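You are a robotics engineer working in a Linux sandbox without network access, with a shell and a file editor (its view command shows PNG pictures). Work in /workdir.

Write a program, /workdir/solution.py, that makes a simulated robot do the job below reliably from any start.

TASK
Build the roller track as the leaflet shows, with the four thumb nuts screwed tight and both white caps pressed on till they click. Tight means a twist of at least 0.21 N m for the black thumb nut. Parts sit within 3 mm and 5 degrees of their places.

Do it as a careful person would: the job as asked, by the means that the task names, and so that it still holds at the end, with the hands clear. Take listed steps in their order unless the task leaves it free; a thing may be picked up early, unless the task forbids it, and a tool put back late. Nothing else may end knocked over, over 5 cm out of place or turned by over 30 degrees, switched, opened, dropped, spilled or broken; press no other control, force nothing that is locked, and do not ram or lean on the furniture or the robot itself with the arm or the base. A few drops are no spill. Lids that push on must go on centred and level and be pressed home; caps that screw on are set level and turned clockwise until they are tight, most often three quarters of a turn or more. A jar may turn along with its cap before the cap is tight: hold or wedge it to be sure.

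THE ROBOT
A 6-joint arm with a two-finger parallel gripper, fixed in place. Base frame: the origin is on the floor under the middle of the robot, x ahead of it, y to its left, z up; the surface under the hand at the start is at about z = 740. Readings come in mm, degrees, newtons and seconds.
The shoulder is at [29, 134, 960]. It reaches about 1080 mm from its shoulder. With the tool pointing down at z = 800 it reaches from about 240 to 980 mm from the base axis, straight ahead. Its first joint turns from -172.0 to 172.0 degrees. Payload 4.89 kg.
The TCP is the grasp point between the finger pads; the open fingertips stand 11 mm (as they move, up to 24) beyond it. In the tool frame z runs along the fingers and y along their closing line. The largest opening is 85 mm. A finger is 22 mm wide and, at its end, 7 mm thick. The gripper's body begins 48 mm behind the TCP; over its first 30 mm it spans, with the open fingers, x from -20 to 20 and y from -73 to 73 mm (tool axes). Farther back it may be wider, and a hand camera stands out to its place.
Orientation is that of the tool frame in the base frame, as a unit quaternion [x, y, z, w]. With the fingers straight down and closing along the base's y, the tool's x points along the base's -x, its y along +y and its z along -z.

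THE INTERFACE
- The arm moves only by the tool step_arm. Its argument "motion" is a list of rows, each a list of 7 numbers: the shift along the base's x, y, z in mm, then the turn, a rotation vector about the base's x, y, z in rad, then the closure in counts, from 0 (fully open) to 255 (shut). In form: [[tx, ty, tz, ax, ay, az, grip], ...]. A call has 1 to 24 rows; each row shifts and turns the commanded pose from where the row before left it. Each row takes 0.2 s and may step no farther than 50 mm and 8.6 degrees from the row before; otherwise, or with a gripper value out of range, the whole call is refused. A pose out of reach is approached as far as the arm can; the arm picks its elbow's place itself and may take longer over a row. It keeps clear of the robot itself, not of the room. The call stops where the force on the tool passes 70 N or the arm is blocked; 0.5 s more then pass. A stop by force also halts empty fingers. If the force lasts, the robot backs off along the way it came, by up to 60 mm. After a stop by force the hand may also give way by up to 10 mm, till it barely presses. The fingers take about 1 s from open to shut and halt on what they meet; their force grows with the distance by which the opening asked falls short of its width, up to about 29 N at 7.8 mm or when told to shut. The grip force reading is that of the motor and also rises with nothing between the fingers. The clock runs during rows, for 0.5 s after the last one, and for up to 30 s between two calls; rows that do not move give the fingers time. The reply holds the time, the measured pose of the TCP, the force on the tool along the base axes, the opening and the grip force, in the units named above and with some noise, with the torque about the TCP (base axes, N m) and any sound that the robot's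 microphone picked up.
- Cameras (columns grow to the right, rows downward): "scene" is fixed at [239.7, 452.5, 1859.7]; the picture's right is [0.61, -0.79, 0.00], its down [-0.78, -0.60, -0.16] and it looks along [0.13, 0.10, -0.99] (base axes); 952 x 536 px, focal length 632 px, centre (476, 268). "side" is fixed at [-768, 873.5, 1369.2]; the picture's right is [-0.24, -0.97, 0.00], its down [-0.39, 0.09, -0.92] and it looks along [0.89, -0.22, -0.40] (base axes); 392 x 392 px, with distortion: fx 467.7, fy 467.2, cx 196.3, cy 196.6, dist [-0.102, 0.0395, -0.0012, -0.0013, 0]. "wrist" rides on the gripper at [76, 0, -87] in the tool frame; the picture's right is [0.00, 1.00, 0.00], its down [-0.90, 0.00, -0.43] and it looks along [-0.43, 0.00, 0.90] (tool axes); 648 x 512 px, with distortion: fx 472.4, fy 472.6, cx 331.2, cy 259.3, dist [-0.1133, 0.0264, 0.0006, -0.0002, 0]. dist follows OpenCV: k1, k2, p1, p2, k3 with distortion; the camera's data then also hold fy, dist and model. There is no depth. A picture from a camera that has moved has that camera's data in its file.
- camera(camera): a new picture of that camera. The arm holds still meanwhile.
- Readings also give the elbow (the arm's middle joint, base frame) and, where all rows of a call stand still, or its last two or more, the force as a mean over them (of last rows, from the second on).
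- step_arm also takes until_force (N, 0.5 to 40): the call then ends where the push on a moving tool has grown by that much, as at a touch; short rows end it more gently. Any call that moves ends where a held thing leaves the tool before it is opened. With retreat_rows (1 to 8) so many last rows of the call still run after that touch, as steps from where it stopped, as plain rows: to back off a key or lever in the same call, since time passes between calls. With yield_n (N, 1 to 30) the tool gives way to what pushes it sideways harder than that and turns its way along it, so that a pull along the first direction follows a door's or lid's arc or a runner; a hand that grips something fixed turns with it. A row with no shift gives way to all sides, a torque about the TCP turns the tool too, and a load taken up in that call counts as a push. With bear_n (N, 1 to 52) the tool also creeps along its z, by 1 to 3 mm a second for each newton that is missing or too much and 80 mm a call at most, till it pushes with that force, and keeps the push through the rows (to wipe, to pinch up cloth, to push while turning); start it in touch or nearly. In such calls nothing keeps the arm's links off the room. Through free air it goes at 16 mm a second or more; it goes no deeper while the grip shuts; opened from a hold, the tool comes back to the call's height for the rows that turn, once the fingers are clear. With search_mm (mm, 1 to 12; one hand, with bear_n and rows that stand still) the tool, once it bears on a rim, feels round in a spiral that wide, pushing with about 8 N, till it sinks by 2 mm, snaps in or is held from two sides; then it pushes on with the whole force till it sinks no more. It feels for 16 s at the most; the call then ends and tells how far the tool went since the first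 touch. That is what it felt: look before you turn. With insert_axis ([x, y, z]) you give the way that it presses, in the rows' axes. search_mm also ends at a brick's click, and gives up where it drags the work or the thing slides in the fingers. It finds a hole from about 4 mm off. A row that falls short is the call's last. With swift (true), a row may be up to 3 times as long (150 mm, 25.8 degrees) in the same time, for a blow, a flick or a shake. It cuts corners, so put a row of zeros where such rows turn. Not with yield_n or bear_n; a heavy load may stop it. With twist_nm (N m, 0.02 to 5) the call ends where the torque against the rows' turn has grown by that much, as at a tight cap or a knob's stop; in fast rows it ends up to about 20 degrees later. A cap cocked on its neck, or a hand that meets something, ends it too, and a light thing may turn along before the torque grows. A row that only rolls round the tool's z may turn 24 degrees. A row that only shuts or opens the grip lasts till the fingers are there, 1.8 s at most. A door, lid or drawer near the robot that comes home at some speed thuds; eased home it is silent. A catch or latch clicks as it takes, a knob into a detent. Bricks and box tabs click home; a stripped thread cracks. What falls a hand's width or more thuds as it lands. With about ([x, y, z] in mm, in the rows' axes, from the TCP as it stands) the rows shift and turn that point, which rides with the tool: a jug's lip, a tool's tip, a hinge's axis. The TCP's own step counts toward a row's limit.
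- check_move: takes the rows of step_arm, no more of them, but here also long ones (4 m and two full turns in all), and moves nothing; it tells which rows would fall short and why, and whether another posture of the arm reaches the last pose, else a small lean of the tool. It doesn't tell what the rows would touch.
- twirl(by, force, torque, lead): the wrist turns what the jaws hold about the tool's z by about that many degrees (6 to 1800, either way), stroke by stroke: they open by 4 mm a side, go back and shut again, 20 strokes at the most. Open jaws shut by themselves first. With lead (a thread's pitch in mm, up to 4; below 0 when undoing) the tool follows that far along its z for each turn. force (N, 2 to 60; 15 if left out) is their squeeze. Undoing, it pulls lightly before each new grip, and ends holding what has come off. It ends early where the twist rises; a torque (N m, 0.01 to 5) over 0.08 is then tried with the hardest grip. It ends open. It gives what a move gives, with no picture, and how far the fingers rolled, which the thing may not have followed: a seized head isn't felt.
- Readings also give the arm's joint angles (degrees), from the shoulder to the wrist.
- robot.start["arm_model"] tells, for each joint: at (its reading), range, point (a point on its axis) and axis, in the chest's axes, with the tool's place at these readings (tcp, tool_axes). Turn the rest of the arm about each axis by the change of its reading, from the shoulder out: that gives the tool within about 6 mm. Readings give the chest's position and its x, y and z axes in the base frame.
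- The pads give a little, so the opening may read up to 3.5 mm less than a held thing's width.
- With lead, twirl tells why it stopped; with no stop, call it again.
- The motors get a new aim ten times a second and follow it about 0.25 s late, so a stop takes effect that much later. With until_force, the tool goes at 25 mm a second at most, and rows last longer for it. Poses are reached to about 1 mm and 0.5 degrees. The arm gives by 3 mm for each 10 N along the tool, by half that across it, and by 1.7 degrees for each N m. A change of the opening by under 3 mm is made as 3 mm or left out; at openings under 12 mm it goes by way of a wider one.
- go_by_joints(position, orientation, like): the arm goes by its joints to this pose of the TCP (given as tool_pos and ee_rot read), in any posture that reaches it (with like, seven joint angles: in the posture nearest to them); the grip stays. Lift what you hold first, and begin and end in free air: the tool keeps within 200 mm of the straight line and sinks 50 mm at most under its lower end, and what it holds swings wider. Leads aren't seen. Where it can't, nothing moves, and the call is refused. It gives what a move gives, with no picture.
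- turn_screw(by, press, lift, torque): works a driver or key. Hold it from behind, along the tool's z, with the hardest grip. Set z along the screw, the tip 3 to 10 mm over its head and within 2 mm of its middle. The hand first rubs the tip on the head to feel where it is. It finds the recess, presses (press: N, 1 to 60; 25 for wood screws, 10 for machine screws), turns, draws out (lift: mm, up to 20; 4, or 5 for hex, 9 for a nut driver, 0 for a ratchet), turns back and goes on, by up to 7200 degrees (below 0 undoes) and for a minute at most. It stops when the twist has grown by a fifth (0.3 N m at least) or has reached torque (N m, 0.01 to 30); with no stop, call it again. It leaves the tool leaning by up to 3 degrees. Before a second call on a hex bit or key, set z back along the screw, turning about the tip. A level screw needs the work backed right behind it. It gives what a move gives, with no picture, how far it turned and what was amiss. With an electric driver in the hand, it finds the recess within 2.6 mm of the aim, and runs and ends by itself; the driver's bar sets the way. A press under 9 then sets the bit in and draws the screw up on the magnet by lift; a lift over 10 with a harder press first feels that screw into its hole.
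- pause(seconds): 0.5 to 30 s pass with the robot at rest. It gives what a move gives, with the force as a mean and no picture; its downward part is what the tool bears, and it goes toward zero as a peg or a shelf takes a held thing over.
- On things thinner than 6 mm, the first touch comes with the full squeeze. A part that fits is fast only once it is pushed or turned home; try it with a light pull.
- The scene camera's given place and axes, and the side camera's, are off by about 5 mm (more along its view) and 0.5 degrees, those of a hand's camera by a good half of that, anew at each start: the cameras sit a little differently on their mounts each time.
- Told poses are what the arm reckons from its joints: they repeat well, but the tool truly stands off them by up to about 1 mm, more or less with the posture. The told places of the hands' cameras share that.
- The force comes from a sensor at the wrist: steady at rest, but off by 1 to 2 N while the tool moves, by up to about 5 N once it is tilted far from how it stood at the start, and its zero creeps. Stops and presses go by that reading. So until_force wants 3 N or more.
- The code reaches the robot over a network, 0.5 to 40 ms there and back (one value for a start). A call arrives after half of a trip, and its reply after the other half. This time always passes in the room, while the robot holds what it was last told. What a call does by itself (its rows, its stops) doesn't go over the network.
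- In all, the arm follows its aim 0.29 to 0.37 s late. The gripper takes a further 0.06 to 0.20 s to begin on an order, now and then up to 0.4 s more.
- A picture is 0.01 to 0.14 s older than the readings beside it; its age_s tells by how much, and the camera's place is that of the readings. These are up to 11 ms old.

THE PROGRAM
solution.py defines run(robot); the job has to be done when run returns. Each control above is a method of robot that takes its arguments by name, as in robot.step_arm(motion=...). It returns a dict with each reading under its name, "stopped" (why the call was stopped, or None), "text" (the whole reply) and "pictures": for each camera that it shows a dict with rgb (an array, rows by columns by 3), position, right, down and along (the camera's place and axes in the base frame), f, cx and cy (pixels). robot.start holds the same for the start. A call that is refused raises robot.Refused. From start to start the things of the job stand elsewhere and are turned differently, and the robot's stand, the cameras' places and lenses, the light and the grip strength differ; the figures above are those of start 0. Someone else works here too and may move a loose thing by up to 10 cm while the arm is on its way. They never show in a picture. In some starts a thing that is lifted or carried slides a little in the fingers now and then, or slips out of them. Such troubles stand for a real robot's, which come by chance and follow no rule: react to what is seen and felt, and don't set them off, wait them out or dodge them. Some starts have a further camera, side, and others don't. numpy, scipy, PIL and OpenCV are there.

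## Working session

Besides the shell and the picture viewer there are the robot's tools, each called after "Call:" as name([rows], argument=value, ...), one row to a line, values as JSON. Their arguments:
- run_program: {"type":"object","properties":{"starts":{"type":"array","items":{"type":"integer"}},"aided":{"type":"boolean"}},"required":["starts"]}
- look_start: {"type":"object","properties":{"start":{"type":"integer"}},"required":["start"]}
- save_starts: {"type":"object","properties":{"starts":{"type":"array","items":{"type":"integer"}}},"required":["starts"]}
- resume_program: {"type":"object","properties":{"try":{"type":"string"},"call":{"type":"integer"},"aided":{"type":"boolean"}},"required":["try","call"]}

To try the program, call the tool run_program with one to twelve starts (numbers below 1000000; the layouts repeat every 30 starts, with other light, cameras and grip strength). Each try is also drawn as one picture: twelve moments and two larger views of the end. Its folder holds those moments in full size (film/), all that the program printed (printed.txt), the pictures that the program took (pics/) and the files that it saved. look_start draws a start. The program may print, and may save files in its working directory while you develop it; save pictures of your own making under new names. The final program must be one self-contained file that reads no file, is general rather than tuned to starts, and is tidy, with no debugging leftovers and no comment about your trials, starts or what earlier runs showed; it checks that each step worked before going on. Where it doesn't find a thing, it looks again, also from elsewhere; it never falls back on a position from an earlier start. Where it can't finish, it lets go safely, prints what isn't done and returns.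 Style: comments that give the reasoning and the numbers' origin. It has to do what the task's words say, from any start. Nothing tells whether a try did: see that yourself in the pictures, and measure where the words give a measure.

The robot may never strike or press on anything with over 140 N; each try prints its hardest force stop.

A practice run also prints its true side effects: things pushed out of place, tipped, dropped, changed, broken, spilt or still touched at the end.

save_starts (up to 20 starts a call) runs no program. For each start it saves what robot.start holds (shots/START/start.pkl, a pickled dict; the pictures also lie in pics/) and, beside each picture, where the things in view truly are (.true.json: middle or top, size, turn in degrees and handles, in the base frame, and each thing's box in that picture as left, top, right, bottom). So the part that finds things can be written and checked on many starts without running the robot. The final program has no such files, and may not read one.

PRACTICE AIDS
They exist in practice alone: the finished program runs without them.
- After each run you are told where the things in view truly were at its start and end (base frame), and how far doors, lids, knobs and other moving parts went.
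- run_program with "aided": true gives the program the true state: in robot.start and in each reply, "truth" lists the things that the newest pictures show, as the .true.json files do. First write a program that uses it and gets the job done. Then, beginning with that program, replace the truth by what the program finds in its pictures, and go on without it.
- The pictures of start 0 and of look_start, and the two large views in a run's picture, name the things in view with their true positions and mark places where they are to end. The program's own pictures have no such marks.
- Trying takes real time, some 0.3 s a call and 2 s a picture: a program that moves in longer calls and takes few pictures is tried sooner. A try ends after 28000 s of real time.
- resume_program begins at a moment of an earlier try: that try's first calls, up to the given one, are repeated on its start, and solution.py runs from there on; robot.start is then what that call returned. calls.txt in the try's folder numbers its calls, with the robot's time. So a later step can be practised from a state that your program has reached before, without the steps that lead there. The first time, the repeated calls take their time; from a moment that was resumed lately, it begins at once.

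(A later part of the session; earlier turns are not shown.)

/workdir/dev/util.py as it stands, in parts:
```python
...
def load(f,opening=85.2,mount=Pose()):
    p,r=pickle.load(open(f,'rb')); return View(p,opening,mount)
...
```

```bash
cd /workdir && cat src/p6*.py
```

```text
# ---------------------------------------------------------------------------------------------
# Taking parts up and putting them down
# ---------------------------------------------------------------------------------------------

def tilt(pose, up=Z):
    return angle(pose.R[:, 2], up)


def way_out(tool):
    """The direction in which the hand comes and goes: as near to straight up as the pads allow."""
    y = tool.R[:, 1]
    return unit(Z - y * y[2])


def grasps(kind, floors, pitches=None):
    """(cost, the tool's pose in the part's frame) for the ways to hold a part. floors lists, in the
    part's frame, each way that is up while it is held, and how far the pads must keep above its foot."""
    low, high = kind.band
    line = np.linspace(low, high, 15)[:, None] * Z
    pitches = pitches or (range(-180, 180, 5) if kind.axis is Z else range(-40, 41, 10))
    for pitch, side, along in itertools.product(pitches, (1, -1), kind.holds):
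        z = rotation(Y * pitch) @ -Z
        if any(angle(-z, up) > STEEPEST for up, _ in floors):
            continue
        x = np.cross(side * Y, z)
        middle = -side * along * X
        tip = middle + (low + high) / 2 * Z + ((high - low) / 2 + 1) * z
        for up, gap in floors * 2:
            tip += up * max(0, (kind.points @ up).min() + gap - (tip @ up - 11 * abs(x @ up)))
        covered = (((line + middle - tip) @ z < 0) & (np.abs((line + middle - tip) @ x) < 11)).mean()
        if covered > 0.3:
            cost = 30 * (1 - covered) + 0.5 * abs(along)
            yield cost, Pose(tip - tip_length(kind.width) * z, np.column_stack([x, side * Y, z]))


class Handling(Bench):
    """Goals are lists of (cost, pose) for a part; a grasp is the tool's pose in the part's frame."""

    HOVER = 45

    def hand_cost(self, tool, rise):
        """What speaks against this pose of the hand, or None where it or the pose above is out of reach."""
        if tilt(tool, -Z) > STEEPEST or not (self.arm.reaches(tool) and self.arm.reaches(tool.shifted(rise * Z))):
            return None
        roll = abs(self.arm.roll(tool))
        return tilt(tool, -Z) + 0.04 * roll + 0.1 * max(0, roll - 120)

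    def room(self, tool, part, margins):
        """The first of the margins by which the jaws can stand wider than the part on their way in."""
        for margin in margins:
            if all(self.clearance(tool.shifted(h * way_out(tool)), part.kind.width + margin, part) > 1.5
                   for h in (0, 12, 30)):
                return margin
        return None

    def best_goal(self, part, grasp, goals, rise):
        """The best of the goals for a part that is held so, with the hand's cost added, or None."""
        options = [(cost, self.hand_cost(goal @ grasp, rise), goal) for cost, goal in goals]
        options = sorted(((cost + more, goal) for cost, more, goal in options if more is not None), key=lambda o: o[0])
        return next((option for option in options[:40] if self.room(option[1] @ grasp, part, (6,))), None)

    def plan(self, part, goals, rise, gap=3, ways=None):
        """The best (part's pose, grasp, margin) that also leads to one of the goals, or None."""
        up = goals[0][1].R[2]
        options = []
        for spin in part.kind.alike:
            pose = part.pose @ Pose(R=spin)
            for cost, grasp in ways or grasps(part.kind, [(pose.R[2], 3), (up, gap)]):
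                more = self.hand_cost(pose @ grasp, self.HOVER)
                if more is not None:
                    options.append((cost + more, angle(-grasp.R[:, 2], up), pose, grasp))
        best, placings = (np.inf, None), {}
        for cost, least, pose, grasp in sorted(options, key=lambda option: option[0] + option[1]):
            if cost + least > best[0]:
                break
            key = tuple(np.round([*grasp.p, *grasp.R[:, 0]], 1))
            if placings.get(key, True) and (margin := self.room(pose @ grasp, part, (16, 11, 7))):
                if key not in placings:
                    placings[key] = self.best_goal(part, grasp, goals, rise)
                if placings[key] and (total := cost + placings[key][0] + 16 - margin) < best[0]:
                    best = total, (pose, grasp, margin)
        return best[1]

    def ease(self, tool, force, way, stages):
        """Comes up to a pose against `way`, by feel and in stages, each of which mends the aim.
        Tells whether it touched something."""
        for height in stages:
            if self.arm.feel(tool.shifted(height * way), force, 4):
                return True
            self.arm.mend()
        return False

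    def take(self, part, pose, grasp, margin):
        """Grips the part and lifts it a little."""
        arm, kind, tool = self.arm, part.kind, pose @ grasp
        way = way_out(tool)
        self.travel(tool.shifted(self.HOVER * way))
        view = arm.picture(self.mount)
        if judge(kind, fit(kind, pose, [view], (1,) * 6, (4, 3, 2)), [view])[1] < 0.45:
            raise Trouble(f"the {kind.name} is no longer where it was")
        arm.grip(kind.width + margin)
        if self.ease(tool, 6, way, (20, 8, 0)):
            arm.move(arm.aim.shifted(self.HOVER * way))
            raise Trouble(f"the fingers met something on their way to the {kind.name}")
        arm.grip(0)
        if not self.holding(kind):
            self.let_go(kind, margin)
            raise Trouble(f"the fingers missed the {kind.name}")
        # The pads turn the part square to them and bring it to their middle.
        held = arm.at.inv() @ pose
        held = held.turned(swing(held.R[:, 1], grasp.R[1]), held(grasp.p * [1, 0, 0]))
        part.pose, self.held, self.grasp = pose, part, held.shifted(-held(grasp.p * [1, 0, 0])[1] * Y)
        arm.move(arm.aim.shifted(self.HOVER * Z), step=12)
        self.check_hold()

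    def holding(self, kind):
        return -4.5 < self.arm.opening - kind.width < 2      # the pads give by up to 3.5

    def check_hold(self):
        """Looks how the part sits in the fingers. It can only slide and turn in the plane of the pads."""
        kind, view = self.held.kind, self.arm.picture(self.mount)
        if self.holding(kind):
            spread = (0.01 if kind is BAR else 8, 0.3, 8, 0.2, 10, 0.1)
            guesses = [view.tool @ self.grasp]
            score, pose = best_fit(kind, guesses, [view], spread)
            if score > 0.3:
                return view
        raise Trouble(f"the {kind.name} is not in the fingers as it should be")

    def let_go(self, kind, margin=7):
        """Opens just enough and withdraws."""
        arm = self.arm
        if self.held:
            self.held.pose, self.held = arm.at @ self.grasp, None
        arm.grip(kind.width + margin)
        arm.move(arm.aim.shifted(30 * way_out(arm.aim)), step=12)

    def bring(self, goals, rise):
        """Carries the held part to `rise` over the best goal and looks at it again.
        Gives that goal, and the tool's pose for it."""
        option = self.best_goal(self.held, self.grasp.inv(), goals, rise)
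        if option is None:
            raise Trouble(f"the {self.held.kind.name} can't be brought to its place as it is held")
        goal = option[1]
        self.travel((goal @ self.grasp.inv()).shifted(rise * Z))
        self.check_hold()
        return goal, goal @ self.grasp.inv()

    def put_down(self, goals):
        _, tool = self.bring(goals, 30)
        self.ease(tool, 4, Z, (12, 0))
        self.let_go(self.held.kind)

    def spots(self, part, count):
        """Upright poses on the mat, near the part and the robot and with room all round."""
        kind = part.kind
        grid = box(np.arange(-410, 200, 15), np.arange(-205, 100, 15), [MAT_Z + kind.half[2]])
        solids = self.fixtures[2:] + [(other.pose, other.kind.half) for other in self.parts if other is not part]
        found = []
        for yaw in (0,) if kind.axis is Z else (0, 90):
            skin = grid[:, None] + fill(kind.corners, 25) @ rotation(Z * yaw).T
            room = np.min([box_distance(self.plate(skin.reshape(-1, 3)), *solid) for solid in solids], 0)
            room = room.reshape(len(grid), -1).min(1)
            edge = np.minimum(skin[..., :2] - [MAT_X[0], MAT_Y[0]], [MAT_X[1], MAT_Y[1]] - skin[..., :2]).min((1, 2))
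            places = self.plate(grid)
            costs = (0.02 * np.linalg.norm(places - part.pose.p, axis=1) + 0.3 * np.maximum(60 - room, 0)
                     + 0.3 * np.maximum(40 - edge, 0) + 0.03 * np.linalg.norm(places - self.arm.hub, axis=1))
            found += [(cost, Pose(place, self.plate.R @ rotation(Z * yaw)))
                      for cost, place, free in zip(costs, places, (room > 15) & (edge > 3)) if free]
        chosen = []
        for cost, pose in sorted(found, key=lambda spot: spot[0]):
            if len(chosen) < count and all(np.linalg.norm(pose.p - other.p) > 40 for _, other in chosen):
                chosen.append((cost, pose))
        return chosen

    def shift(self, part, goals, gap):
        """Moves a part to one of the goals on the mat, if there is a way."""
        plan = goals and self.plan(part, goals, 30, gap)
        if plan:
            self.take(part, *plan)
            self.put_down(goals)
        return bool(plan)

    def topple(self, part):
        """Turns a block on to its next face. The pads can't get under it, so it is taken by its top
        edge, rolled 13 degrees past its tipping point and let go just over the mat."""
        kind, (x, y, z) = part.kind, part.pose.R.T
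        on_side = abs(y[2]) > abs(z[2])
        up = np.sign(y[2]) * y if on_side else -z
        length, width, height = 2 * kind.half[[0, 2, 1] if on_side else [0, 1, 2]]
        lying = Kind(kind.name, kind.colour, 1, (length, width, height), band=(height / 2 - 6, height / 2), lies=[],
                     alike=turns(Z, 0) if on_side and kind is RAIL else END_FOR_END)
        stand_in = Part(lying, Pose(part.pose.p, axes(np.cross(z, up) if on_side else x, up)))
        roll = rotation(X * min(np.degrees(np.arctan2(width, height)) + 13, STEEPEST - 1))
        foot = (lying.corners @ roll[2]).min()
        goals = [(cost + 3 * drop, spot @ Pose((0, 0, drop - foot - height / 2), end @ roll))
                 for cost, spot in self.spots(part, 10) for end in END_FOR_END for drop in (5, 8, 11, 14)]
        self.parts[self.parts.index(part)] = stand_in
        try:
            return self.shift(stand_in, goals, -np.inf)
        finally:
            self.parts[self.parts.index(stand_in)] = part
            part.pose = stand_in.pose

    def restage(self, part):
        """Brings a part a step nearer to standing upright and handy on the mat. A turn about the
        closing line is limited to some 120 degrees, so one that is upside down goes by way of its side."""
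        kind = part.kind
        if kind.axis is None and tilt(part.pose) > 45:
            done = self.topple(part)
        else:
            spots = self.spots(part, 3)
            done = self.shift(part, [(cost, spot @ Pose(R=spin)) for cost, spot in spots for spin in kind.alike], 1.5)
            if not done and kind.axis is Z:
                # Its top is to point across or towards the robot, the side from which it is then taken.
                done = self.shift(part, [(cost, spot @ Pose((0, 0, kind.half[0] - kind.half[2]), lie))
                                         for cost, spot in spots
                                         for lie in both(turns(Y, -90), turns(Z, *range(0, 181, 30)))], 1.5)
        if not done:
            raise Trouble(f"there is no way to take the {kind.name} as it lies")

    def fetch(self, kind, goals, rise, ways=None):
        """Finds a loose part and takes it so that it can be brought to one of the goals."""
        near = goals[0][1].p
        for _ in range(5):
            part = self.find(kind, near)
            plan = tilt(part.pose) < (8 if kind.axis is Z else 45) and self.plan(part, goals, rise, 3, ways)
            if plan:
                self.take(part, *plan)
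                return part
            self.restage(part)
            near = part.pose.p
        raise Trouble(f"the {kind.name} can't be set handy")

    def recover(self):
        """After trouble: what is still in the fingers goes back where it lay, and the hand gets clear."""
        arm, part = self.arm, self.held
        arm.rest()
        if part and self.holding(part.kind):
            tool = part.pose @ self.grasp.inv()
            self.travel(tool.shifted(30 * Z))
            self.ease(tool, 4, Z, (12, 0))
            self.let_go(part.kind)
        elif part:
            self.let_go(part.kind)
        self.travel(self.aloft(arm.aim))
```

```bash
cd /workdir && cat src/p7*.py
```

```text
# ---------------------------------------------------------------------------------------------
# The leaflet's steps
# ---------------------------------------------------------------------------------------------

class Job(Handling):
    LEAD = 1.25                         # M8
    RUN_DOWN = 2180                     # degrees: a nut set on its stud has 7.6 mm to go
    TIGHT = 0.21

    def place(self, x, y, z, yaw=0):
        return self.plate @ Pose((x, y, z), rotation(Z * yaw))

    def seated(self, part, place):
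        part.pose, part.mounted = place, True

    def press(self, point, force):
        """Presses down on a point with the shut fingertips. Gives how far above it they ended."""
        arm, tool = self.arm, self.fingertip(point, 0)
        self.travel(tool.shifted(50 * Z))
        arm.grip(0)
        arm.feel(tool.shifted(-3 * Z), 4)
        arm.bear(force)
        left = arm.at.p[2] - tool.p[2]
        arm.move(tool.shifted(50 * Z), step=15)
        return left

    def onto_posts(self, kind, place, top):
        """A rail, a guide bar or the end stop goes down over two posts that are `top` high."""
        arm = self.arm
        drop = top - (self.plate.inv()(place.p)[2] - kind.half[2])
        # Where the upright hand can't reach, the part is leaned towards the robot. Its holes, 1.4
        # wider than the posts, then take only the posts' ends, and it slides the rest of the way.
        entry = place.shifted(drop * Z)
        goals = [(3 * lean, entry.turned(rotation(self.plate.R[:, 0] * lean), entry(-kind.half[2] * Z)) @ Pose(R=spin))
                 for lean in range(0, 16, 1 if kind is not STOP else 16) for spin in kind.alike]
        part = self.fetch(kind, goals, 15)
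        goal, tool = self.bring(goals, 15)
        self.ease(tool, 5, Z, (8, 3))
        leaning = tilt(goal) > 2.5
        for _ in range(1 if leaning else 3):
            arm.bear(8 if leaning else 10, search=4)
            depth = tool.p[2] - arm.at.p[2]
            if depth > drop - 2:
                break
        if depth < 4:
            raise Trouble(f"the {kind.name} did not find the posts")
        self.let_go(kind, 10 if leaning else 7)
        if depth < drop - 2:
            self.settle(part, place)
        self.seated(part, place)

    def settle(self, part, place):
        """Sees that a part which was let go on its posts is down, and presses on its higher end if not."""
        kind = part.kind
        for _ in range(3):
            part.pose = place
            guesses = [place.shifted(height * Z) for height in range(0, 46, 15)]
            score, part.pose = best_fit(kind, guesses, self.close_views(part))
            ends = [part.pose(X * end * (kind.half[0] - 35) + Z * kind.half[2]) for end in (1, -1)]
            misses = place.inv()(ends) * [0, 1, 1] - Z * kind.half[2]
            if score < 0.5 or np.abs(misses[:, 1]).max() > 6:
                break
            if np.abs(misses).max() < 2.5:
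                return
            self.press(max(ends, key=lambda end: end[2]) - 25 * Z, 12)
        raise Trouble(f"the {kind.name} is not down on its posts")

    def roller(self, place):
        goals = [(0, place @ Pose(R=spin)) for spin in END_FOR_END]
        part = self.fetch(ROLLER, goals, 35)
        _, tool = self.bring(goals, 35)
        self.ease(tool, 4, Z, (28, 20, -4))
        if self.arm.at.p[2] - tool.p[2] > 2.2:      # a shoulder or an axle bears on the rail's top
            self.arm.bear(6, search=4)
        if self.arm.at.p[2] - tool.p[2] > 2.2:
            raise Trouble("the roller did not sink into its notches")
        self.let_go(ROLLER)
        self.seated(part, place)

    def stroke(self, place):
        """A grasp of a nut, and the yaws through which it can turn it clockwise. The hand stands
        upright where it reaches; else it leans, and swings round the stud like a spanner."""
        options = []
        for pitch in (0, 15, 25, 32):
            for _, grasp in grasps(NUT, [(Z, 3)], [pitch]):
                runs = [[]]
                for yaw in range(360, -360, -8):
                    tool = place @ Pose(R=rotation(Z * yaw)) @ grasp
                    if self.hand_cost(tool, 30) is not None and self.clearance(tool, NUT.width + 9) > 1.5:
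                        runs[-1].append(yaw)
                    else:
                        runs.append([])
                options.append((grasp, max(runs, key=len)))
            grasp, yaws = max(options, key=lambda option: len(option[1]))
            if len(yaws) > 12:
                break
        if len(yaws) < 5:
            raise Trouble("the hand can't turn a nut on this stud")
        return grasp, yaws

    def nut(self, place):
        arm = self.arm
        grasp, yaws = self.stroke(place)
        goals = [(0, place @ Pose(R=rotation(Z * yaws[0])))]
        part = self.fetch(NUT, goals, 30, [(0, grasp)])
        _, tool = self.bring(goals, 30)
        self.ease(tool, 5, Z, (20, 12))
        arm.bear(8, search=3)
        # The stud has centred the nut, so the hand now shows where its axis truly is.
        start = (arm.at @ self.grasp).p

        def at(yaw, turned):
            z = max(place.p[2], start[2] - self.LEAD * turned / 360)
            return Pose([*start[:2], z], place.R @ rotation(Z * yaw)) @ grasp

        def go_back(yaw):
            arm.grip(NUT.width + 9)
            arm.move(*[at(back, turned) for back in yaws[::-1] if back > yaw or back == yaws[0]])
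            arm.grip(0)

        turned, caught = 0, False
        while turned < self.RUN_DOWN + 720:
            near = turned + yaws[0] - yaws[-1] > self.RUN_DOWN - 200
            arm.send(arm.rows([at(yaw, turned + yaws[0] - yaw) for yaw in yaws[1:]], 10),
                     twist_nm=0.15 if near else 0.3)
            stiff = bool(arm.stopped)
            yaw = min(range(yaws[-1], yaws[0] + 1), key=lambda yaw: np.linalg.norm(at(yaw, 0).R - arm.at.R))
            turned += yaws[0] - yaw
            if not caught and (turned > 500 or stiff):
                if not arm.feel(arm.aim.shifted(4 * Z), 4, 1):
                    raise Trouble("the nut has not caught its thread")
                caught, self.held = True, None
                self.seated(part, place)
            go_back(yaw)
            if stiff or turned > self.RUN_DOWN + 100:
                twist, yaw = self.tighten(lambda yaw: at(yaw, turned), yaws)
                if twist > self.TIGHT + 0.04:
                    self.let_go(NUT, 9)
                    if turned < self.RUN_DOWN - 400:
                        raise Trouble("the nut is stuck above the guide bar")
                    return
                turned += yaws[0] - yaw
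                go_back(yaw)
        raise Trouble("the nut does not get tight")

    def tighten(self, at, yaws):
        """Turns on in small steps till the twist is well over what is asked, or the pads have slid
        over a corner of the nut, which is all that they can give. No stop by torque is used, as the
        hand springs back after one. Gives the greatest twist and the yaw reached, with the jaws open."""
        arm, axis = self.arm, (at(0).p + at(180).p) / 2

        def moment():
            return (arm.torque + np.cross((arm.at.p - axis) / 1000, arm.force))[2]

        arm.grip(NUT.width + 9)
        zero = moment()
        arm.grip(0)
        steps, twists = np.arange(yaws[0] - 3, max(yaws[0] - 45, yaws[-1]), -3), []
        for yaw in steps:
            arm.send(arm.rows([at(yaw)], 10) + [np.zeros(6)] * 2)
            twists.append(moment())
            if twists[-1] - zero > 0.33:
                break
        arm.grip(NUT.width + 9)
        # The sensor's zero changes with the hand's turn, so it is taken before and after.
        return max(twists - np.linspace(zero, moment(), len(twists) + 1)[1:]), yaw

    def cap(self, place):
        arm = self.arm
        goals = [(0, place @ Pose(R=spin)) for spin in CAP.alike]
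        part = self.fetch(CAP, goals, 30)
        _, tool = self.bring(goals, 30)
        self.ease(tool, 5, Z, (20, 12))
        arm.sounds.clear()
        arm.bear(10, search=3)
        if arm.at.p[2] - tool.p[2] > 7.5:
            raise Trouble("the cap did not find its pin")
        self.let_go(CAP)
        self.seated(part, place)
        # The pads slide at some 13 N and a push fit may want 24, so the fingertips press it home.
        left = self.press(place(CAP.half[2] * Z), 30)
        if abs(left) > 1.5 or not arm.sounds:
            part.mounted = False
            raise Trouble("the cap has not clicked home")

    def steps(self):
        """(name, action) in the leaflet's order. The rails' notches open towards each other."""
        place, partial = self.place, functools.partial
        for side, name in ((1, "far"), (-1, "near")):
            yield f"{name} rail", partial(self.onto_posts, RAIL, place(0, side * STUD_Y, 12, 90 + 90 * side), STUD_TOP)
        for i, x in enumerate(NOTCHES):
            yield f"roller {i + 1}", partial(self.roller, place(x, 0, 16, 90))
        for side, name in ((1, "far"), (-1, "near")):
            yield f"{name} guide bar", partial(self.onto_posts, BAR, place(0, side * STUD_Y, 32), STUD_TOP)
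        for i, (x, y) in enumerate(((-1, -1), (1, -1), (1, 1), (-1, 1))):
            yield f"thumb nut {i + 1}", partial(self.nut, place(x * STUD_X, y * STUD_Y, 48))
        yield "end stop", partial(self.onto_posts, STOP, place(STUD_X, 0, 23, 90), PIN_TOP)
        for i, side in enumerate((1, -1)):
            yield f"cap {i + 1}", partial(self.cap, place(STUD_X, side * PIN_Y, 54.5))

    def attempt(self, name, action):
        for _ in range(5):
            try:
                return action()
            except Trouble as trouble:
                print(f"{name}: {trouble}")
                self.recover()
        raise Trouble(f"{name} failed")
```

```bash
cd /workdir && cat dev/harness.py && cat L && ls runs && cat runs/017_start9/log.txt | tail -80
```

```text
"""Development only: logs calls and fits, saves overlays and checkpoints."""
import sys; sys.path.insert(0,'/workdir/dev')
import util
from util import *
import traceback, copy
LOG=open('log.txt','w',buffering=1)
T0=time.time()
STATE={'n':0,'job':None,'t':0,'img':0}
def log(*a): print(*a,file=LOG)
def say(*a): print(*a); log('!!!',*a)
util.print=say
def loc(p):
    j=STATE['job']; return j.plate.inv()(p) if j is not None and j.plate is not None else np.array(p)
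def ploc(pose):
    j=STATE['job']; q=j.plate.inv()@pose; return f'{q.p} {rotation_vector(q.R)}'
def short(t): return t.replace("the force on the tool changed by as much as was asked; the commanded pose now lies on the row's line, as far along as the tool got",'FORCE')[:500]
class Spy:
    def __init__(s,robot): s._r=robot; s.start=robot.start; s.Refused=robot.Refused
    def __getattr__(s,name):
        f=getattr(s._r,name)
        def call(**kw):
            r=f(**kw); STATE['n']+=1
            if 'tool_pos' in r:
                STATE['t']=r.get('clock',0); STATE['last']=r
                o={k:v for k,v in kw.items() if k!='motion'}
                j=STATE['job']; R=j.plate.R if j is not None and j.plate is not None else np.eye(3)
                extra=[l for l in r['text'].split('\n') if not l.startswith(('clock','tool_pos','ee_rot','ft_','opening','grip_force','joint angles','elbow','chest','joints allow','mean force'))]
                log(f"   #{STATE['n']} t{r['clock']:.0f}/{time.time()-T0:.0f} {name if name!='step_arm' else len(kw['motion'])} {o or ''} at {loc(r['tool_pos']).round(1)} F {(np.array(r.get('mean force',r['ft_force']))@R).round(1)} T {(np.array(r['ft_torque'])@R)} op {r['opening']}/{r['grip_force']:.0f} {short(' | '.join(extra))}")
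            elif name=='camera' and kw['camera']=='wrist':
                STATE['pic']=STATE['n']; STATE['truth']=r.get('truth')
            return r
        return call
def dump(tag,kind,pose,views):
    STATE['img']+=1; os.makedirs('fits',exist_ok=True)
    ims=[overlay(v,kind,pose,420,half=min(330,np.ptp(v.project(pose(kind.points)),axis=0).max()/2+25)) for v in views[:4]]
    save(f"fits/{STATE['n']:04d}_{tag}.jpg",ims,len(ims))
_bf=util.best_fit
def best_fit_(kind,guesses,views,*a,**k):
    sc,pose=_bf(kind,guesses,views,*a,**k); who=sys._getframe(1).f_code.co_name
    if who not in('survey','<listcomp>'):
        d=guesses[0].inv()@pose
        log(f'  fit[{who}] {kind.name} {sc:.2f} {ploc(pose)} d={d.p} {rotation_vector(d.R)}'); dump(who,kind,pose,views)
        if STATE.get('truth'):
            ref=guesses[0] if who=='check_hold' else pose; T=STATE['truth']; T=T['things'] if isinstance(T,dict) else T
            c=[t for t in T if kind.name in json.dumps(t)]
            if c:
                t=min(c,key=lambda t:np.linalg.norm(np.array(t['centre'])-ref.p))
                log('    TRUE-est (own axes)',ref.inv()(t['centre']).round(1),{k:v for k,v in t.items() if k not in('centre','box','name','size')})
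    return sc,pose
util.best_fit=best_fit_
def trace(cls,name,after=None):
    f=getattr(cls,name)
    def g(self,*a,**k):
        t0=time.time(); log(f'> {name}',*[getattr(x,'name',None) or (x.kind.name if isinstance(x,Part) else x if isinstance(x,(int,float,str)) else '') for x in a])
        try: r=f(self,*a,**k)
        except Trouble as e: log(f'! {name}: {e}'); raise
        if after: log(f'< {name} [{time.time()-t0:.1f}s]',after(self,r,*a))
        return r
    setattr(cls,name,g)
trace(Bench,'find_plate',lambda s,r:f'{s.plate.p@rotation(-45*Z)} {rotation_vector(s.plate.R)} mount {s.mount.p} {rotation_vector(s.mount.R)}')
trace(Bench,'survey',lambda s,r,*a:'\n'+'\n'.join(f"     {'?' if p in s.doubtful else 'M' if p.mounted else ' '} {p.kind.name} {ploc(p.pose)}" for p in s.parts+s.doubtful))
trace(Handling,'plan',lambda s,r,*a: None if r is None else f'tool {loc((r[0]@r[1]).p)} tilt {tilt(r[0]@r[1],-Z):.0f} roll {s.arm.roll(r[0]@r[1]):.0f} pitch {tilt(r[1],-Z):.0f} grasp {r[1].p} margin {r[2]}')
for n in ('take','bring','let_go','restage','topple','recover','put_down'): trace(Handling,n)
for n in ('settle',): trace(Job,n)
trace(Job,'press',lambda s,r,*a:r); trace(Job,'tighten',lambda s,r,*a:r); trace(Job,'stroke',lambda s,r,*a:(tilt(r[0],-Z),r[1][0],r[1][-1]))
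def drive(job,first=0,last=99):
    try:
        for i,(name,action) in enumerate(job.steps()):
            if first<=i<=last:
                log('##### STEP',i,name); job.attempt(name,action); checkpoint(job,str(i))
        print('all done')
    except Exception as e:
        log(traceback.format_exc()); print('FAILED',repr(e))
def checkpoint(job,name):
    P=lambda p:(p.p,p.R); ix=lambda k:KINDS.index(k)
    d=dict(n=STATE['n'],plate=P(job.plate),mount=P(job.mount),closure=job.arm.closure,aim=P(job.arm.aim),hub=job.arm.hub,fixtures=[(P(a),b) for a,b in job.fixtures],
        parts=[(ix(p.kind),P(p.pose),p.mounted,p is job.held) for p in job.parts],doubtful=[(ix(p.kind),P(p.pose)) for p in job.doubtful],grasp=job.grasp and P(job.grasp),last={k:v for k,v in STATE['last'].items() if k!='pictures'})
    pickle.dump(d,open(f'cp_{name}.pk','wb')); log(f"=== checkpoint {name} after call {STATE['n']}")
def restore(robot,f,cls=None):
    d=pickle.load(open(f,'rb')); spy=Spy(robot); STATE['last']=d['last']
    spy.start={**d['last'],'chest position':np.zeros(3),'arm_model':{'point':[d['hub']]}}
    job=(cls or Job)(spy); STATE['job']=job; STATE['n']=d['n']
    job.plate,job.mount=Pose(*d['plate']),Pose(*d['mount']); job.arm.closure=d['closure']; job.arm.aim=Pose(*d['aim']); job.fixtures=[(Pose(*a),b) for a,b in d['fixtures']]
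    for k,p,m,h in d['parts']:
        part=Part(KINDS[k],Pose(*p)); part.mounted=m; job.parts.append(part)
        if h: job.held=part
    job.doubtful=[Part(KINDS[k],Pose(*p)) for k,p in d['doubtful']]; job.grasp=d['grasp'] and Pose(*d['grasp'])
    return job
def begin(robot):
    job=Job(Spy(robot)); STATE['job']=job; return job
def snap(job,name,cam='scene'):
    cv2.imwrite(name+'.png',job.robot.camera(camera=cam)['pictures'][cam]['rgb'][...,::-1])
#!/bin/bash
# latest run's log for a start
d=$(ls -d /workdir/runs/*_start${1:-*} | tail -1); echo $d >&2; cat $d/log.txt
003_start0
004_start0
004_start1
004_start10
004_start12
004_start16
004_start20
004_start21
004_start25
004_start27
004_start3
004_start7
004_start9
005_start0
006_start0
007_start8
008_start8
009_start8
010_start8
011_start8
012_start8
013_start8
014_start8
015_start8
016_start8
017_start3
017_start6
017_start7
017_start9
##### STEP 5 roller 4
   #179 t341/276 2  at [-22.1  -0.1  63.9] F [ 0.4  0.3 -0.4] T [-0.04  0.04 -0.01] op 85.3/0 
   #180 t344/277 11  at [273.   41.3  87.2] F [-0.4 -0.3  0.5] T [ 0.09 -0.15 -0.01] op 85.3/0 
   #182 t346/279 5  at [316.4  39.1  95.4] F [-0.2  0.  -0.2] T [-0.04 -0.09 -0.01] op 85.3/0 
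  fit[inspect] roller 0.63 [305.06  83.47  -0.35] [-0.    0.58  0.47] d=[1.81 1.74 1.15] [-0.    0.58  0.47]
    TRUE-est (own axes) [ 0.1 -0.6  0.5] {'yaw': 45.0, 'tilt': 9, 'foot_top_z': [752.0, 780.0]}
> plan roller  35 3 
< plan [0.5s] None
> restage roller
> plan roller  30 1.5
< plan [0.5s] None
! restage: there is no way to take the roller as it lies
!!! roller 4: there is no way to take the roller as it lies
> recover
   #184 t349/282 2  at [316.3  39.   95.4] F [-0.6  0.  -0.2] T [-0.01 -0.08  0.  ] op 85.3/0 
   #185 t350/282 4  at [316.2  39.1  95.4] F [-0.6 -0.  -0.2] T [-0.01 -0.11 -0.01] op 85.3/0 
   #186 t352/283 5  at [272.8  39.4  87.3] F [-0.6 -0.4  0.2] T [0.01 0.01 0.  ] op 85.3/0 
   #188 t354/284 5  at [317.7  41.1  93.3] F [-0.3 -0.1  0. ] T [-0.01 -0.09 -0.01] op 85.3/0 
  fit[inspect] roller 0.61 [305.04  83.49  -0.15] [0.   0.42 0.29] d=[-0.02  0.02  1.35] [0.   0.42 0.29]
    TRUE-est (own axes) [ 0.2 -0.6  0.3] {'yaw': 45.0, 'tilt': 9, 'foot_top_z': [752.0, 780.0]}
> plan roller  35 3 
< plan [0.7s] None
> restage roller
> plan roller  30 1.5
< plan [0.4s] None
! restage: there is no way to take the roller as it lies
!!! roller 4: there is no way to take the roller as it lies
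> recover
   #190 t357/288 2  at [317.5  41.1  93.4] F [-0.8  0.1 -0.2] T [-0.01 -0.13 -0.02] op 85.3/0 
   #191 t358/289 4  at [317.6  41.   93.4] F [-0.8  0.1 -0.2] T [-0.02 -0.11 -0.02] op 85.3/0 
   #192 t360/289 5  at [272.8  40.   87.5] F [-0.9 -0.2  0. ] T [ 0.11 -0.06  0.  ] op 85.3/0 
   #194 t362/290 5  at [316.9  40.   93.3] F [ 0.2  0.  -0.1] T [-0.05 -0.02  0.  ] op 85.3/0 
  fit[inspect] roller 0.62 [305.27  83.87  -0.46] [0.   0.25 0.23] d=[0.24 0.38 1.04] [0.   0.25 0.23]
    TRUE-est (own axes) [-0.1 -1.   0.6] {'yaw': 45.0, 'tilt': 9, 'foot_top_z': [752.0, 780.0]}
> plan roller  35 3 
< plan [0.7s] None
> restage roller
> plan roller  30 1.5
< plan [0.7s] None
! restage: there is no way to take the roller as it lies
!!! roller 4: there is no way to take the roller as it lies
> recover
   #196 t365/294 2  at [316.9  40.   93.3] F [-0.1  0.2 -0.4] T [-0.04 -0.04  0.  ] op 85.3/0 
   #197 t367/295 4  at [316.9  40.   93.3] F [-0.1  0.2 -0.3] T [ 0.   -0.01  0.  ] op 85.3/0 
   #198 t368/295 5  at [272.5  40.8  87.5] F [-0.6  0.   0.1] T [-0.02  0.01  0.02] op 85.3/0 
   #200 t370/297 5  at [316.7  36.4  95.2] F [ 0.   0.1 -0. ] T [-0.08 -0.07 -0.02] op 85.3/0 
  fit[inspect] roller 0.63 [305.29  83.58  -0.28] [0.   0.91 0.7 ] d=[0.02 1.71 1.22] [0.   0.91 0.7 ]
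    TRUE-est (own axes) [-0.1 -0.7  0.4] {'yaw': 45.0, 'tilt': 9, 'foot_top_z': [752.0, 780.0]}
> plan roller  35 3 
< plan [0.7s] None
> restage roller
> plan roller  30 1.5
< plan [0.5s] None
! restage: there is no way to take the roller as it lies
!!! roller 4: there is no way to take the roller as it lies
> recover
   #202 t373/300 2  at [316.6  36.5  95.2] F [-0.5  0.4 -0.1] T [-0.06 -0.09 -0.02] op 85.3/0 
   #203 t375/301 4  at [316.6  36.5  95.2] F [-0.5  0.4 -0.1] T [-0.06 -0.06 -0.01] op 85.3/0 
   #204 t377/301 5  at [272.7  40.3  86.6] F [-0.7 -0.4  0.2] T [0.11 0.03 0.01] op 85.3/0 
   #206 t378/303 5  at [317.8  40.6  94. ] F [ 0.1 -0.   0.4] T [-0.06 -0.08 -0.01] op 85.3/0 
  fit[inspect] roller 0.62 [305.18  83.75  -0.51] [-0.    0.15  0.06] d=[1.88 2.16 0.99] [-0.    0.15  0.06]
    TRUE-est (own axes) [ 0.  -0.8  0.7] {'yaw': 45.0, 'tilt': 9, 'foot_top_z': [752.0, 780.0]}
> plan roller  35 3 
< plan [0.5s] None
> restage roller
> plan roller  30 1.5
< plan [0.5s] None
! restage: there is no way to take the roller as it lies
!!! roller 4: there is no way to take the roller as it lies
> recover
   #208 t381/306 2  at [317.9  40.6  94.1] F [-0.3  0.   0.3] T [-0.05 -0.04  0.01] op 85.3/0 
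   #209 t383/307 4  at [317.9  40.6  94.1] F [-0.3  0.   0.3] T [-0.03 -0.04  0.01] op 85.3/0 
Traceback (most recent call last):
  File "/workdir/dev/harness.py", line 70, in drive
    log('##### STEP',i,name); job.attempt(name,action); checkpoint(job,str(i))
                              ~~~~~~~~~~~^^^^^^^^^^^^^
  File "/workdir/src/p7_job.py", line 210, in attempt
    raise Trouble(f"{name} failed")
util.Trouble: roller 4 failed
```

View /workdir/start0/pics/000_scene.png

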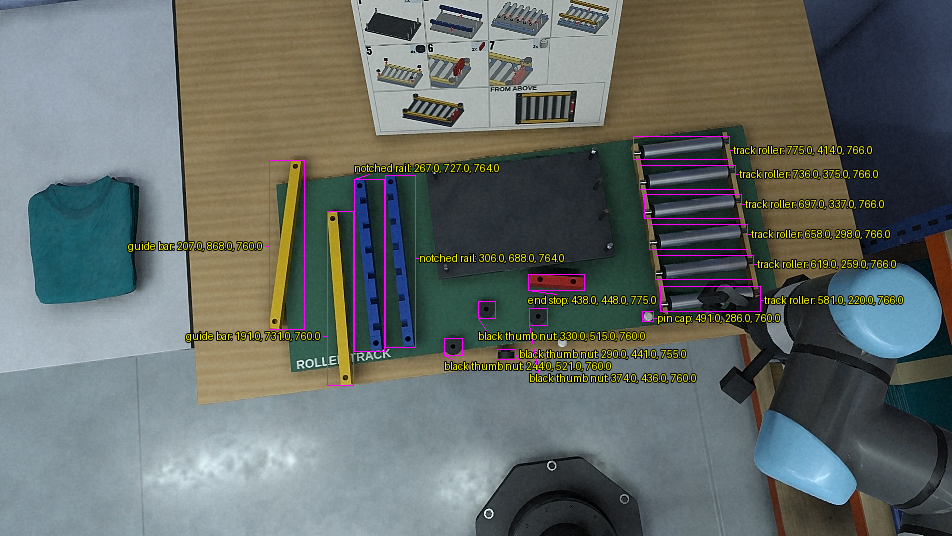

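View /workdir/start0/pics/000_side.png

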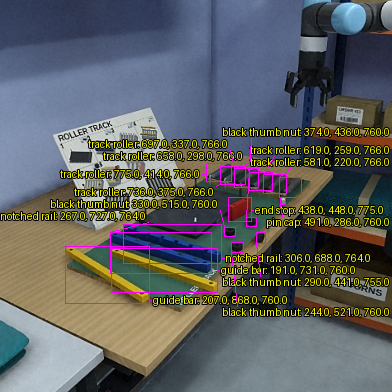

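```bash
cd /workdir && cat dev/util.py && python -c "
import pickle,pprint
d=pickle.load(open('shots/3/start.pkl','rb'))
pprint.pprint(d['arm_model'],width=160); print(d['text'][:1500])
" && grep -n "topple" runs/017_start3/log.txt | head; 
```

```text
import pickle,sys,glob,json,time,os
for _f in sorted(glob.glob('/workdir/src/p*.py')): exec(compile(open(_f).read(),_f,'exec'))
np.set_printoptions(suppress=True,precision=2,linewidth=200)
def load(f,opening=85.2,mount=Pose()):
    p,r=pickle.load(open(f,'rb')); return View(p,opening,mount)
def canvas(v,sc=2,g=0.7):
    return cv2.resize((255*(v.rgb[...,::-1]/255)**g).astype(np.uint8),None,fx=sc,fy=sc,interpolation=cv2.INTER_CUBIC)
def dots(im,q,col,sc=2,r=1):
    for x,y in q:
        if abs(x)<2000 and abs(y)<2000: cv2.circle(im,(int(((x+.5)*sc-.5)*16),int(((y+.5)*sc-.5)*16)),r*16,col,-1,cv2.LINE_AA,4)
def save(f,ims,cols,flip=True):
    ims=[np.ascontiguousarray(i[::-1,::-1]) if flip else i for i in ims]
    while len(ims)%cols: ims.append(ims[0]*0)
    cv2.imwrite(f,np.vstack([np.hstack(ims[i:i+cols]) for i in range(0,len(ims),cols)]))
def truth(s): return json.load(open(f'/workdir/shots/{s%30}/pics/000_scene.true.json'))['things']
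def overlay(v,kind,pose,size=400,half=None,at=None,lines=True):
    q=v.project(pose(kind.points)); c=(q.max(0)+q.min(0))/2 if at is None else v.project(pose(at)); h=half or np.ptp(q,axis=0).max()/2+12
    sc=size/(2*h); M=np.array([[sc,0,size/2-sc*c[0]],[0,sc,size/2-sc*c[1]]])
    im=(255*(v.rgb[...,::-1]/255)**0.6); im=(im*(0.6+0.4*v.free[...,None])).astype(np.uint8); im=cv2.warpAffine(im,M,(size,size),flags=cv2.INTER_CUBIC)
    if lines:
      for sort,P,px,n,f,seen,good in match_lines(v,kind,pose,3):
        dots(im,px@M[:,:2].T+M[:,2],(0,0,255) if sort!='crease' else (255,0,255),1)
    return im
{'at': [72.77, -1.59, 0.0, 107.33, 105.68, 90.05, 72.89],
 'axis': [[0.0, 0.0, 1.0],
          [-0.9551, 0.2962, 0.0],
          [0.0, 0.0, 0.0],
          [-0.9551, 0.2962, 0.0],
          [0.9551, -0.2962, 0.0],
          [-0.2962, -0.9551, 0.0011],
          [0.0005, -0.0013, -1.0]],
 'point': [[60.0, 0.0, 0.0], [-71.8, 40.9, 0.0], [-71.8, 40.9, 0.0], [49.8, -9.2, 424.8], [161.6, 351.2, 318.5], [40.3, 388.8, 318.5], [69.9, 484.2, 218.4]],
 'range': [[-170.0, 170.0], [-95.0, 112.0], [0.0, 0.0], [2.0, 164.0], [-66.0, 273.0], [-170.0, 170.0], [-175.0, 175.0]],
 'slides': [False, False, False, False, False, False, False],
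 'tcp': [70.0, 484.0, 76.3],
 'tool_axes': [[-1.0, 0.0021, -0.0005], [0.0021, 1.0, -0.0013], [0.0005, -0.0013, -1.0]]}
clock: 0.0
tool_pos: [70.1, 484.0, 1036.2]
ee_rot: [0.001, 1.0, -0.001, 0.0]
ft_force: [0.0, 0.0, 0.0]
ft_torque: [0.0, 0.0, 0.0]
opening: 85.2
grip_force: 0.0
joint angles: [72.8, -1.6, 0.0, 107.3, 105.7, 90.1, 72.9]
elbow: [50.0, -9.1, 1384.8]
chest position: [-0.2, -0.0, 960.0]
chest axes: [[1.0, 0.0, 0.0], [0.0, 1.0, 0.0], [0.0, 0.0, 1.0]]
121:> topple rail
147:! topple: a pose was out of reach
160:> topple rail
185:! topple: a pose was out of reach
198:> topple rail
223:! topple: a pose was out of reach
```

```bash
cd /workdir && sed -n 40,140p runs/017_start3/log.txt | cut -c1-330
```

```text
     ? cap [-410.16 -214.22   -9.18] [0.12 0.56 0.06]
     ? cap [372.13  34.52  -4.88] [-0.41 -0.21  0.01]
=== checkpoint survey after call 27
##### STEP 0 far rail
   #28 t62/70 2  at [ -0.5 -49.5  84.8] F [-0.   0.1 -0.4] T [ 0.   -0.03 -0.02] op 85.2/0 
   #29 t65/71 14  at [-152.1 -106.2  144.8] F [-0.1 -0.2 -0. ] T [0.02 0.02 0.02] op 85.2/0 
   #31 t67/72 7  at [-214.9   -2.5  158.8] F [-1.1 -0.4  0.5] T [ 0.09 -0.16  0.02] op 85.2/0 
  fit[inspect] rail 0.82 [-219.92  -55.23   -1.86] [ 0.28  0.46 89.99] d=[0.15 0.16 0.14] [ 0.47  0.11 -0.01]
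    TRUE-est (own axes) [0.3 0.7 0.8] {'yaw': -135.0, 'tilt': 0, 'foot_top_z': [752.0, 776.0]}
> plan rail  15 3 
< plan [0.0s] tool [-219.78  -55.2    15.56] tilt 0 roll 10 pitch 0 grasp [ 0.    0.   17.43] margin 16
> take rail   16
   #33 t73/77 16  at [-218.7  -54.6   60. ] F [-0.2 -0.2  0. ] T [ 0.04 -0.06  0.03] op 85.2/0 
   #35 t75/79 2  at [-218.7  -54.6   60.1] F [-0.3 -0.3  0. ] T [ 0.05 -0.06  0.03] op 33.6/0 
   #36 t77/79 7 {'until_force': 6} at [-219.5  -55.7   35.4] F [-0.3 -0.   0.3] T [ 0.01 -0.06  0.02] op 33.6/0 
   #37 t78/80 3 {'until_force': 6} at [-220.2  -56.1   23.4] F [-0.4 -0.  -0.1] T [-0.01 -0.09  0.01] op 33.6/0 
   #38 t79/80 2 {'until_force': 6} at [-220.   -55.5   15.1] F [-0.1 -0.1  0.1] T [ 0.   -0.04  0.02] op 33.6/0 
   #39 t81/82 2  at [-220.   -55.5   15.4] F [-0.2 -0.   0.6] T [ 0.08 -0.08 -0.04] op 18.0/44 
   #40 t83/83 5  at [-220.2  -55.4   60.7] F [ 0.1 -0.1 -1.7] T [ 0.04 -0.01  0.01] op 18.0/44 
  fit[check_hold] rail 0.88 [-220.37  -54.98   43.46] [ 0.22  0.58 89.97] d=[ 0.03 -0.11  0.29] [-0.02  0.08  0.04]
    TRUE-est (own axes) [0.1 0.1 0.8] {'yaw': -135.0, 'tilt': 0, 'foot_top_z': [797.0, 822.0]}
> bring  15
   #42 t87/86 19  at [-0.2 85.4 92.9] F [ 0.   0.  -1.2] T [-0.01 -0.02  0.02] op 18.0/44 
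  fit[check_hold] rail 0.89 [-0.62 85.71 75.83] [  -0.15    0.6  -179.98] d=[ 0.13 -0.1   0.28] [-0.03  0.05  0.04]
    TRUE-est (own axes) [1.  0.3 1.4] {'yaw': -45.0, 'tilt': 1, 'foot_top_z': [829.0, 854.0]}
   #44 t88/88 2 {'until_force': 5} at [-0.3 84.7 86.7] F [-0.2  0.1 -1.5] T [ 0.01 -0.04  0.01] op 18.0/44 
   #45 t89/89 2 {'until_force': 5} at [-0.3 84.7 81.3] F [-0.   0.1 -1.1] T [-0.01 -0.01  0.01] op 18.0/44 
   #46 t99/100 3 {'bear_n': 10, 'insert_axis': [0, 0, -1], 'search_mm': 4} at [ 1.  84.  29.2] F [-0.1  0.3  3.6] T [ 0.05 -0.02 -0.02] op 18.0/44 the tool went since the first touch: [-0.2, -1.3, 0.0] | stopped in row 3: it sank and bears again, or is held from two sides; the commanded pose is now the measured one
> let_go rail 7
   #47 t100/101 2  at [ 1.  84.  29.3] F [-0.4  0.1 -0.3] T [ 0.01 -0.03 -0.02] op 25.2/0 
   #48 t102/102 4  at [ 0.9 84.  59.3] F [-0.   0.1  0.1] T [-0.03 -0.01 -0.01] op 25.2/0 
=== checkpoint 0 after call 48
##### STEP 1 near rail
   #49 t104/103 2  at [ 0.9 84.  59.2] F [-0.   0.1 -0. ] T [-0.03 -0.01  0.  ] op 85.2/0 
   #50 t106/104 11  at [-207.  -107.5  145. ] F [-0.3 -0.4  0.2] T [0.02 0.04 0.01] op 85.2/0 
   #52 t108/105 7  at [-269.9   -2.2  158.8] F [-1.1 -0.6  1.2] T [ 0.1  -0.1   0.04] op 85.2/0 
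  fit[inspect] rail 0.91 [-274.87  -55.08   -1.76] [ -0.58   0.31 -89.95] d=[0.5  0.13 0.24] [  -0.27    0.89 -179.95]
    TRUE-est (own axes) [-0.1 -0.9  0.7] {'yaw': 45.0, 'tilt': 0, 'foot_top_z': [752.0, 776.0]}
> plan rail  15 3 
< plan [0.0s] tool [-274.69  -55.03   15.67] tilt 1 roll 14 pitch 0 grasp [ 0.    0.   17.43] margin 16
> take rail   16
   #54 t115/111 16  at [-274.   -54.2   61.5] F [ 0.1 -0.2  0. ] T [0.02 0.01 0.01] op 85.2/0 
! take: the rail is no longer where it was
!!! near rail: the rail is no longer where it was
> recover
   #56 t116/112 2  at [-274.   -54.4   61.6] F [-0.  -0.2  0. ] T [ 0.01 -0.02  0.02] op 85.2/0 
   #57 t117/113 4  at [-273.8  -54.4   83.1] F [-0.2 -0.2 -0.1] T [ 0.   -0.06  0.  ] op 85.2/0 
   #58 t121/114 17  at [-207.7   -3.9  144. ] F [-0.1 -0.2 -0.1] T [ 0.03 -0.03  0.  ] op 85.2/0 
   #60 t123/116 7  at [-269.5 -108.2  159. ] F [-1.2 -0.4  0.7] T [ 0.04 -0.16 -0.01] op 85.2/0 
   #62 t127/119 7  at [-271.8 -107.1  143. ] F [-0.3  0.1  0.1] T [0.01 0.01 0.02] op 85.2/0 
   #64 t129/121 7  at [-341.3   -8.   158. ] F [-1.3 -0.6  1.3] T [ 0.11 -0.2   0.04] op 85.2/0 
  fit[inspect] rail 0.86 [-336.62  -85.49   -1.7 ] [ -0.49   0.39 -88.6 ] d=[-4.49 -2.09  0.3 ] [  0.08  -0.89 179.39]
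    TRUE-est (own axes) [-0.  -0.6  0.7] {'yaw': 46.0, 'tilt': 0, 'foot_top_z': [752.0, 776.0]}
> plan rail  15 3 
< plan [0.0s] tool [-336.45  -85.47   15.73] tilt 1 roll 18 pitch 0 grasp [ 0.    0.   17.43] margin 7
> take rail   7
   #66 t135/126 16  at [-335.9  -85.    60.4] F [ 0.1 -0.2  0.4] T [0.01 0.01 0.03] op 85.2/0 
   #68 t137/127 2  at [-335.9  -85.    60.5] F [ 0.1 -0.2  0.4] T [0.01 0.01 0.03] op 24.8/0 
   #69 t139/128 7 {'until_force': 6} at [-336.9  -85.5   35.8] F [-0.3 -0.  -0.1] T [ 0.01 -0.06  0.  ] op 24.8/0 
   #70 t140/128 4 {'until_force': 6} at [-336.7  -85.5   23.5] F [ 0.1 -0.1  0.1] T [0.02 0.01 0.01] op 24.8/0 
   #71 t141/129 2 {'until_force': 6} at [-336.7  -85.5   16.1] F [-0.4 -0.1  0.1] T [ 0.02 -0.06  0.01] op 24.8/0 
   #72 t142/130 2  at [-336.7  -85.5   16.2] F [-0.1 -0.   0.6] T [ 0.16 -0.03 -0.04] op 18.0/44 
   #73 t144/131 5  at [-336.8  -85.6   60.2] F [ 0.1 -0.1 -1.8] T [ 0.01  0.01 -0.01] op 18.0/44 
  fit[check_hold] rail 0.89 [-336.92  -85.62   42.69] [ -0.35   0.4  -88.47] d=[ 0.12 -0.03  0.3 ] [ 0.01  0.18 -0.04]
    TRUE-est (own axes) [-0.  -0.3  0.6] {'yaw': 46.0, 'tilt': 0, 'foot_top_z': [796.0, 820.0]}
> bring  15
   #75 t149/137 20  at [  0.7 -83.8  97. ] F [-0.1  0.2  0.1] T [-0.04 -0.01  0.  ] op 0.0/36 stopped in row 20: the held thing left the tool; the commanded pose is now the measured one
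! bring: the rail is not in the fingers as it should be
!!! near rail: the rail is not in the fingers as it should be
> recover
   #77 t150/138 2  at [  0.7 -83.9  96.7] F [ 0.  -0.   0.1] T [-0.01  0.01  0.  ] op 0.0/36 
> let_go rail
   #78 t151/138 2  at [  0.7 -83.9  96.7] F [0.  0.  0.1] T [-0.01  0.01  0.  ] op 24.8/0 
   #79 t153/139 4  at [  0.7 -84.3 126.8] F [-0.1 -0.1 -0.2] T [ 0.01 -0.02  0.  ] op 24.8/0 
   #80 t154/140 4  at [  0.7 -84.3 126.7] F [-0.1 -0.1 -0.3] T [ 0.   -0.03  0.  ] op 24.8/0 
   #81 t156/140 2  at [  0.7 -84.3 126.7] F [-0.1 -0.1 -0.2] T [ 0.02 -0.01  0.  ] op 85.2/0 
   #82 t160/141 16  at [ -47.7 -151.6  224. ] F [-0.  -0.2 -0.2] T [-0.01 -0.02  0.  ] op 85.2/0 
   #84 t162/143 7  at [ 53.3 -89.7 239.7] F [-0.4 -0.7  0.4] T [ 0.01 -0.08  0.07] op 85.2/0 
  fit[inspect] rail 0.95 [ -7.72 -84.26   8.86] [91.1  -9.95 -9.75] d=[ 8.1   2.08 10.86] [  0.52 128.65 125.35]
    TRUE-est (own axes) [-0.7  1.1  0.3] {'yaw': 122.0, 'tilt': 90, 'foot_top_z': [766.0, 784.0]}
> restage rail
> topple rail
> plan rail  30 -inf
< plan [0.5s] tool [ -7.85 -84.93  35.04] tilt 1 roll 95 pitch 0 grasp [ 0.    0.   26.19] margin 16
> take rail   16
   #86 t169/149 18  at [ -8.2 -84.8  80.3] F [-0.2 -0.4  0.4] T [ 0.05 -0.06  0.01] op 85.2/0 
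   #88 t171/150 2  at [ -8.2 -84.8  80.4] F [-0.1 -0.4  0.4] T [ 0.06 -0.03  0.02] op 40.0/0 
   #89 t173/151 7 {'until_force': 6} at [ -7.2 -84.9  54.9] F [-0.1 -0.4  0.4] T [ 0.06 -0.06  0.01] op 40.0/0 
   #90 t174/151 3 {'until_force': 6} at [ -8.5 -85.9  42.8] F [ 0.  -0.3  0.3] T [ 0.04 -0.01  0.03] op 40.0/0 
   #91 t175/152 2 {'until_force': 6} at [ -8.5 -84.6  35.2] F [ 0.  -0.1  0.3] T [ 0.02 -0.01  0.03] op 40.0/0 
   #92 t177/153 2  at [ -8.3 -84.6  35.4] F [ 0.  -0.2  0.4] T [0.1  0.06 0.01] op 24.0/43 
   #93 t178/154 5  at [ -8.4 -85.3  79.7] F [-0.2 -0.1 -1.8] T [ 0.01 -0.02  0.  ] op 24.0/45 
  fit[check_hold] rail 0.99 [ -7.62 -84.89  53.2 ] [ -0.04  -2.44 167.59] d=[0.   0.09 0.48] [-0.   -0.05 -0.03]
    TRUE-est (own axes) [ 0.9 -0.2  1.2] {'yaw': 123.0, 'tilt': 90, 'foot_top_z': [810.0, 828.0]}
> put_down 
> bring  30
   #95 t184/158 24  at [-268.7  -55.3  103.8] F [-4.  -1.2 -0.8] T [ 0.15 -0.18  0.17] op 24.0/44 
   #96 t185/159 2  at [-269.9  -54.5   54.7] F [-4.1 -0.9 -1.2] T [ 0.14 -0.23  0.14] op 24.0/43 
  fit[check_hold] rail 0.98 [-245.55  -54.43   43.93] [ 51.5  -51.49 -79.35] d=[-0.02  0.02 -0.  ] [-0.    0.09 -0.09]
    TRUE-est (own axes) [-0.2  0.5  1.5] {'yaw': -135.0, 'tilt': 158, 'foot_top_z': [795.0, 825.0]}
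   #98 t187/160 5 {'until_force': 4} at [-269.2  -55.9   37.7] F [-4.  -0.5 -1.1] T [ 0.09 -0.2   0.09] op 24.0/43 
```

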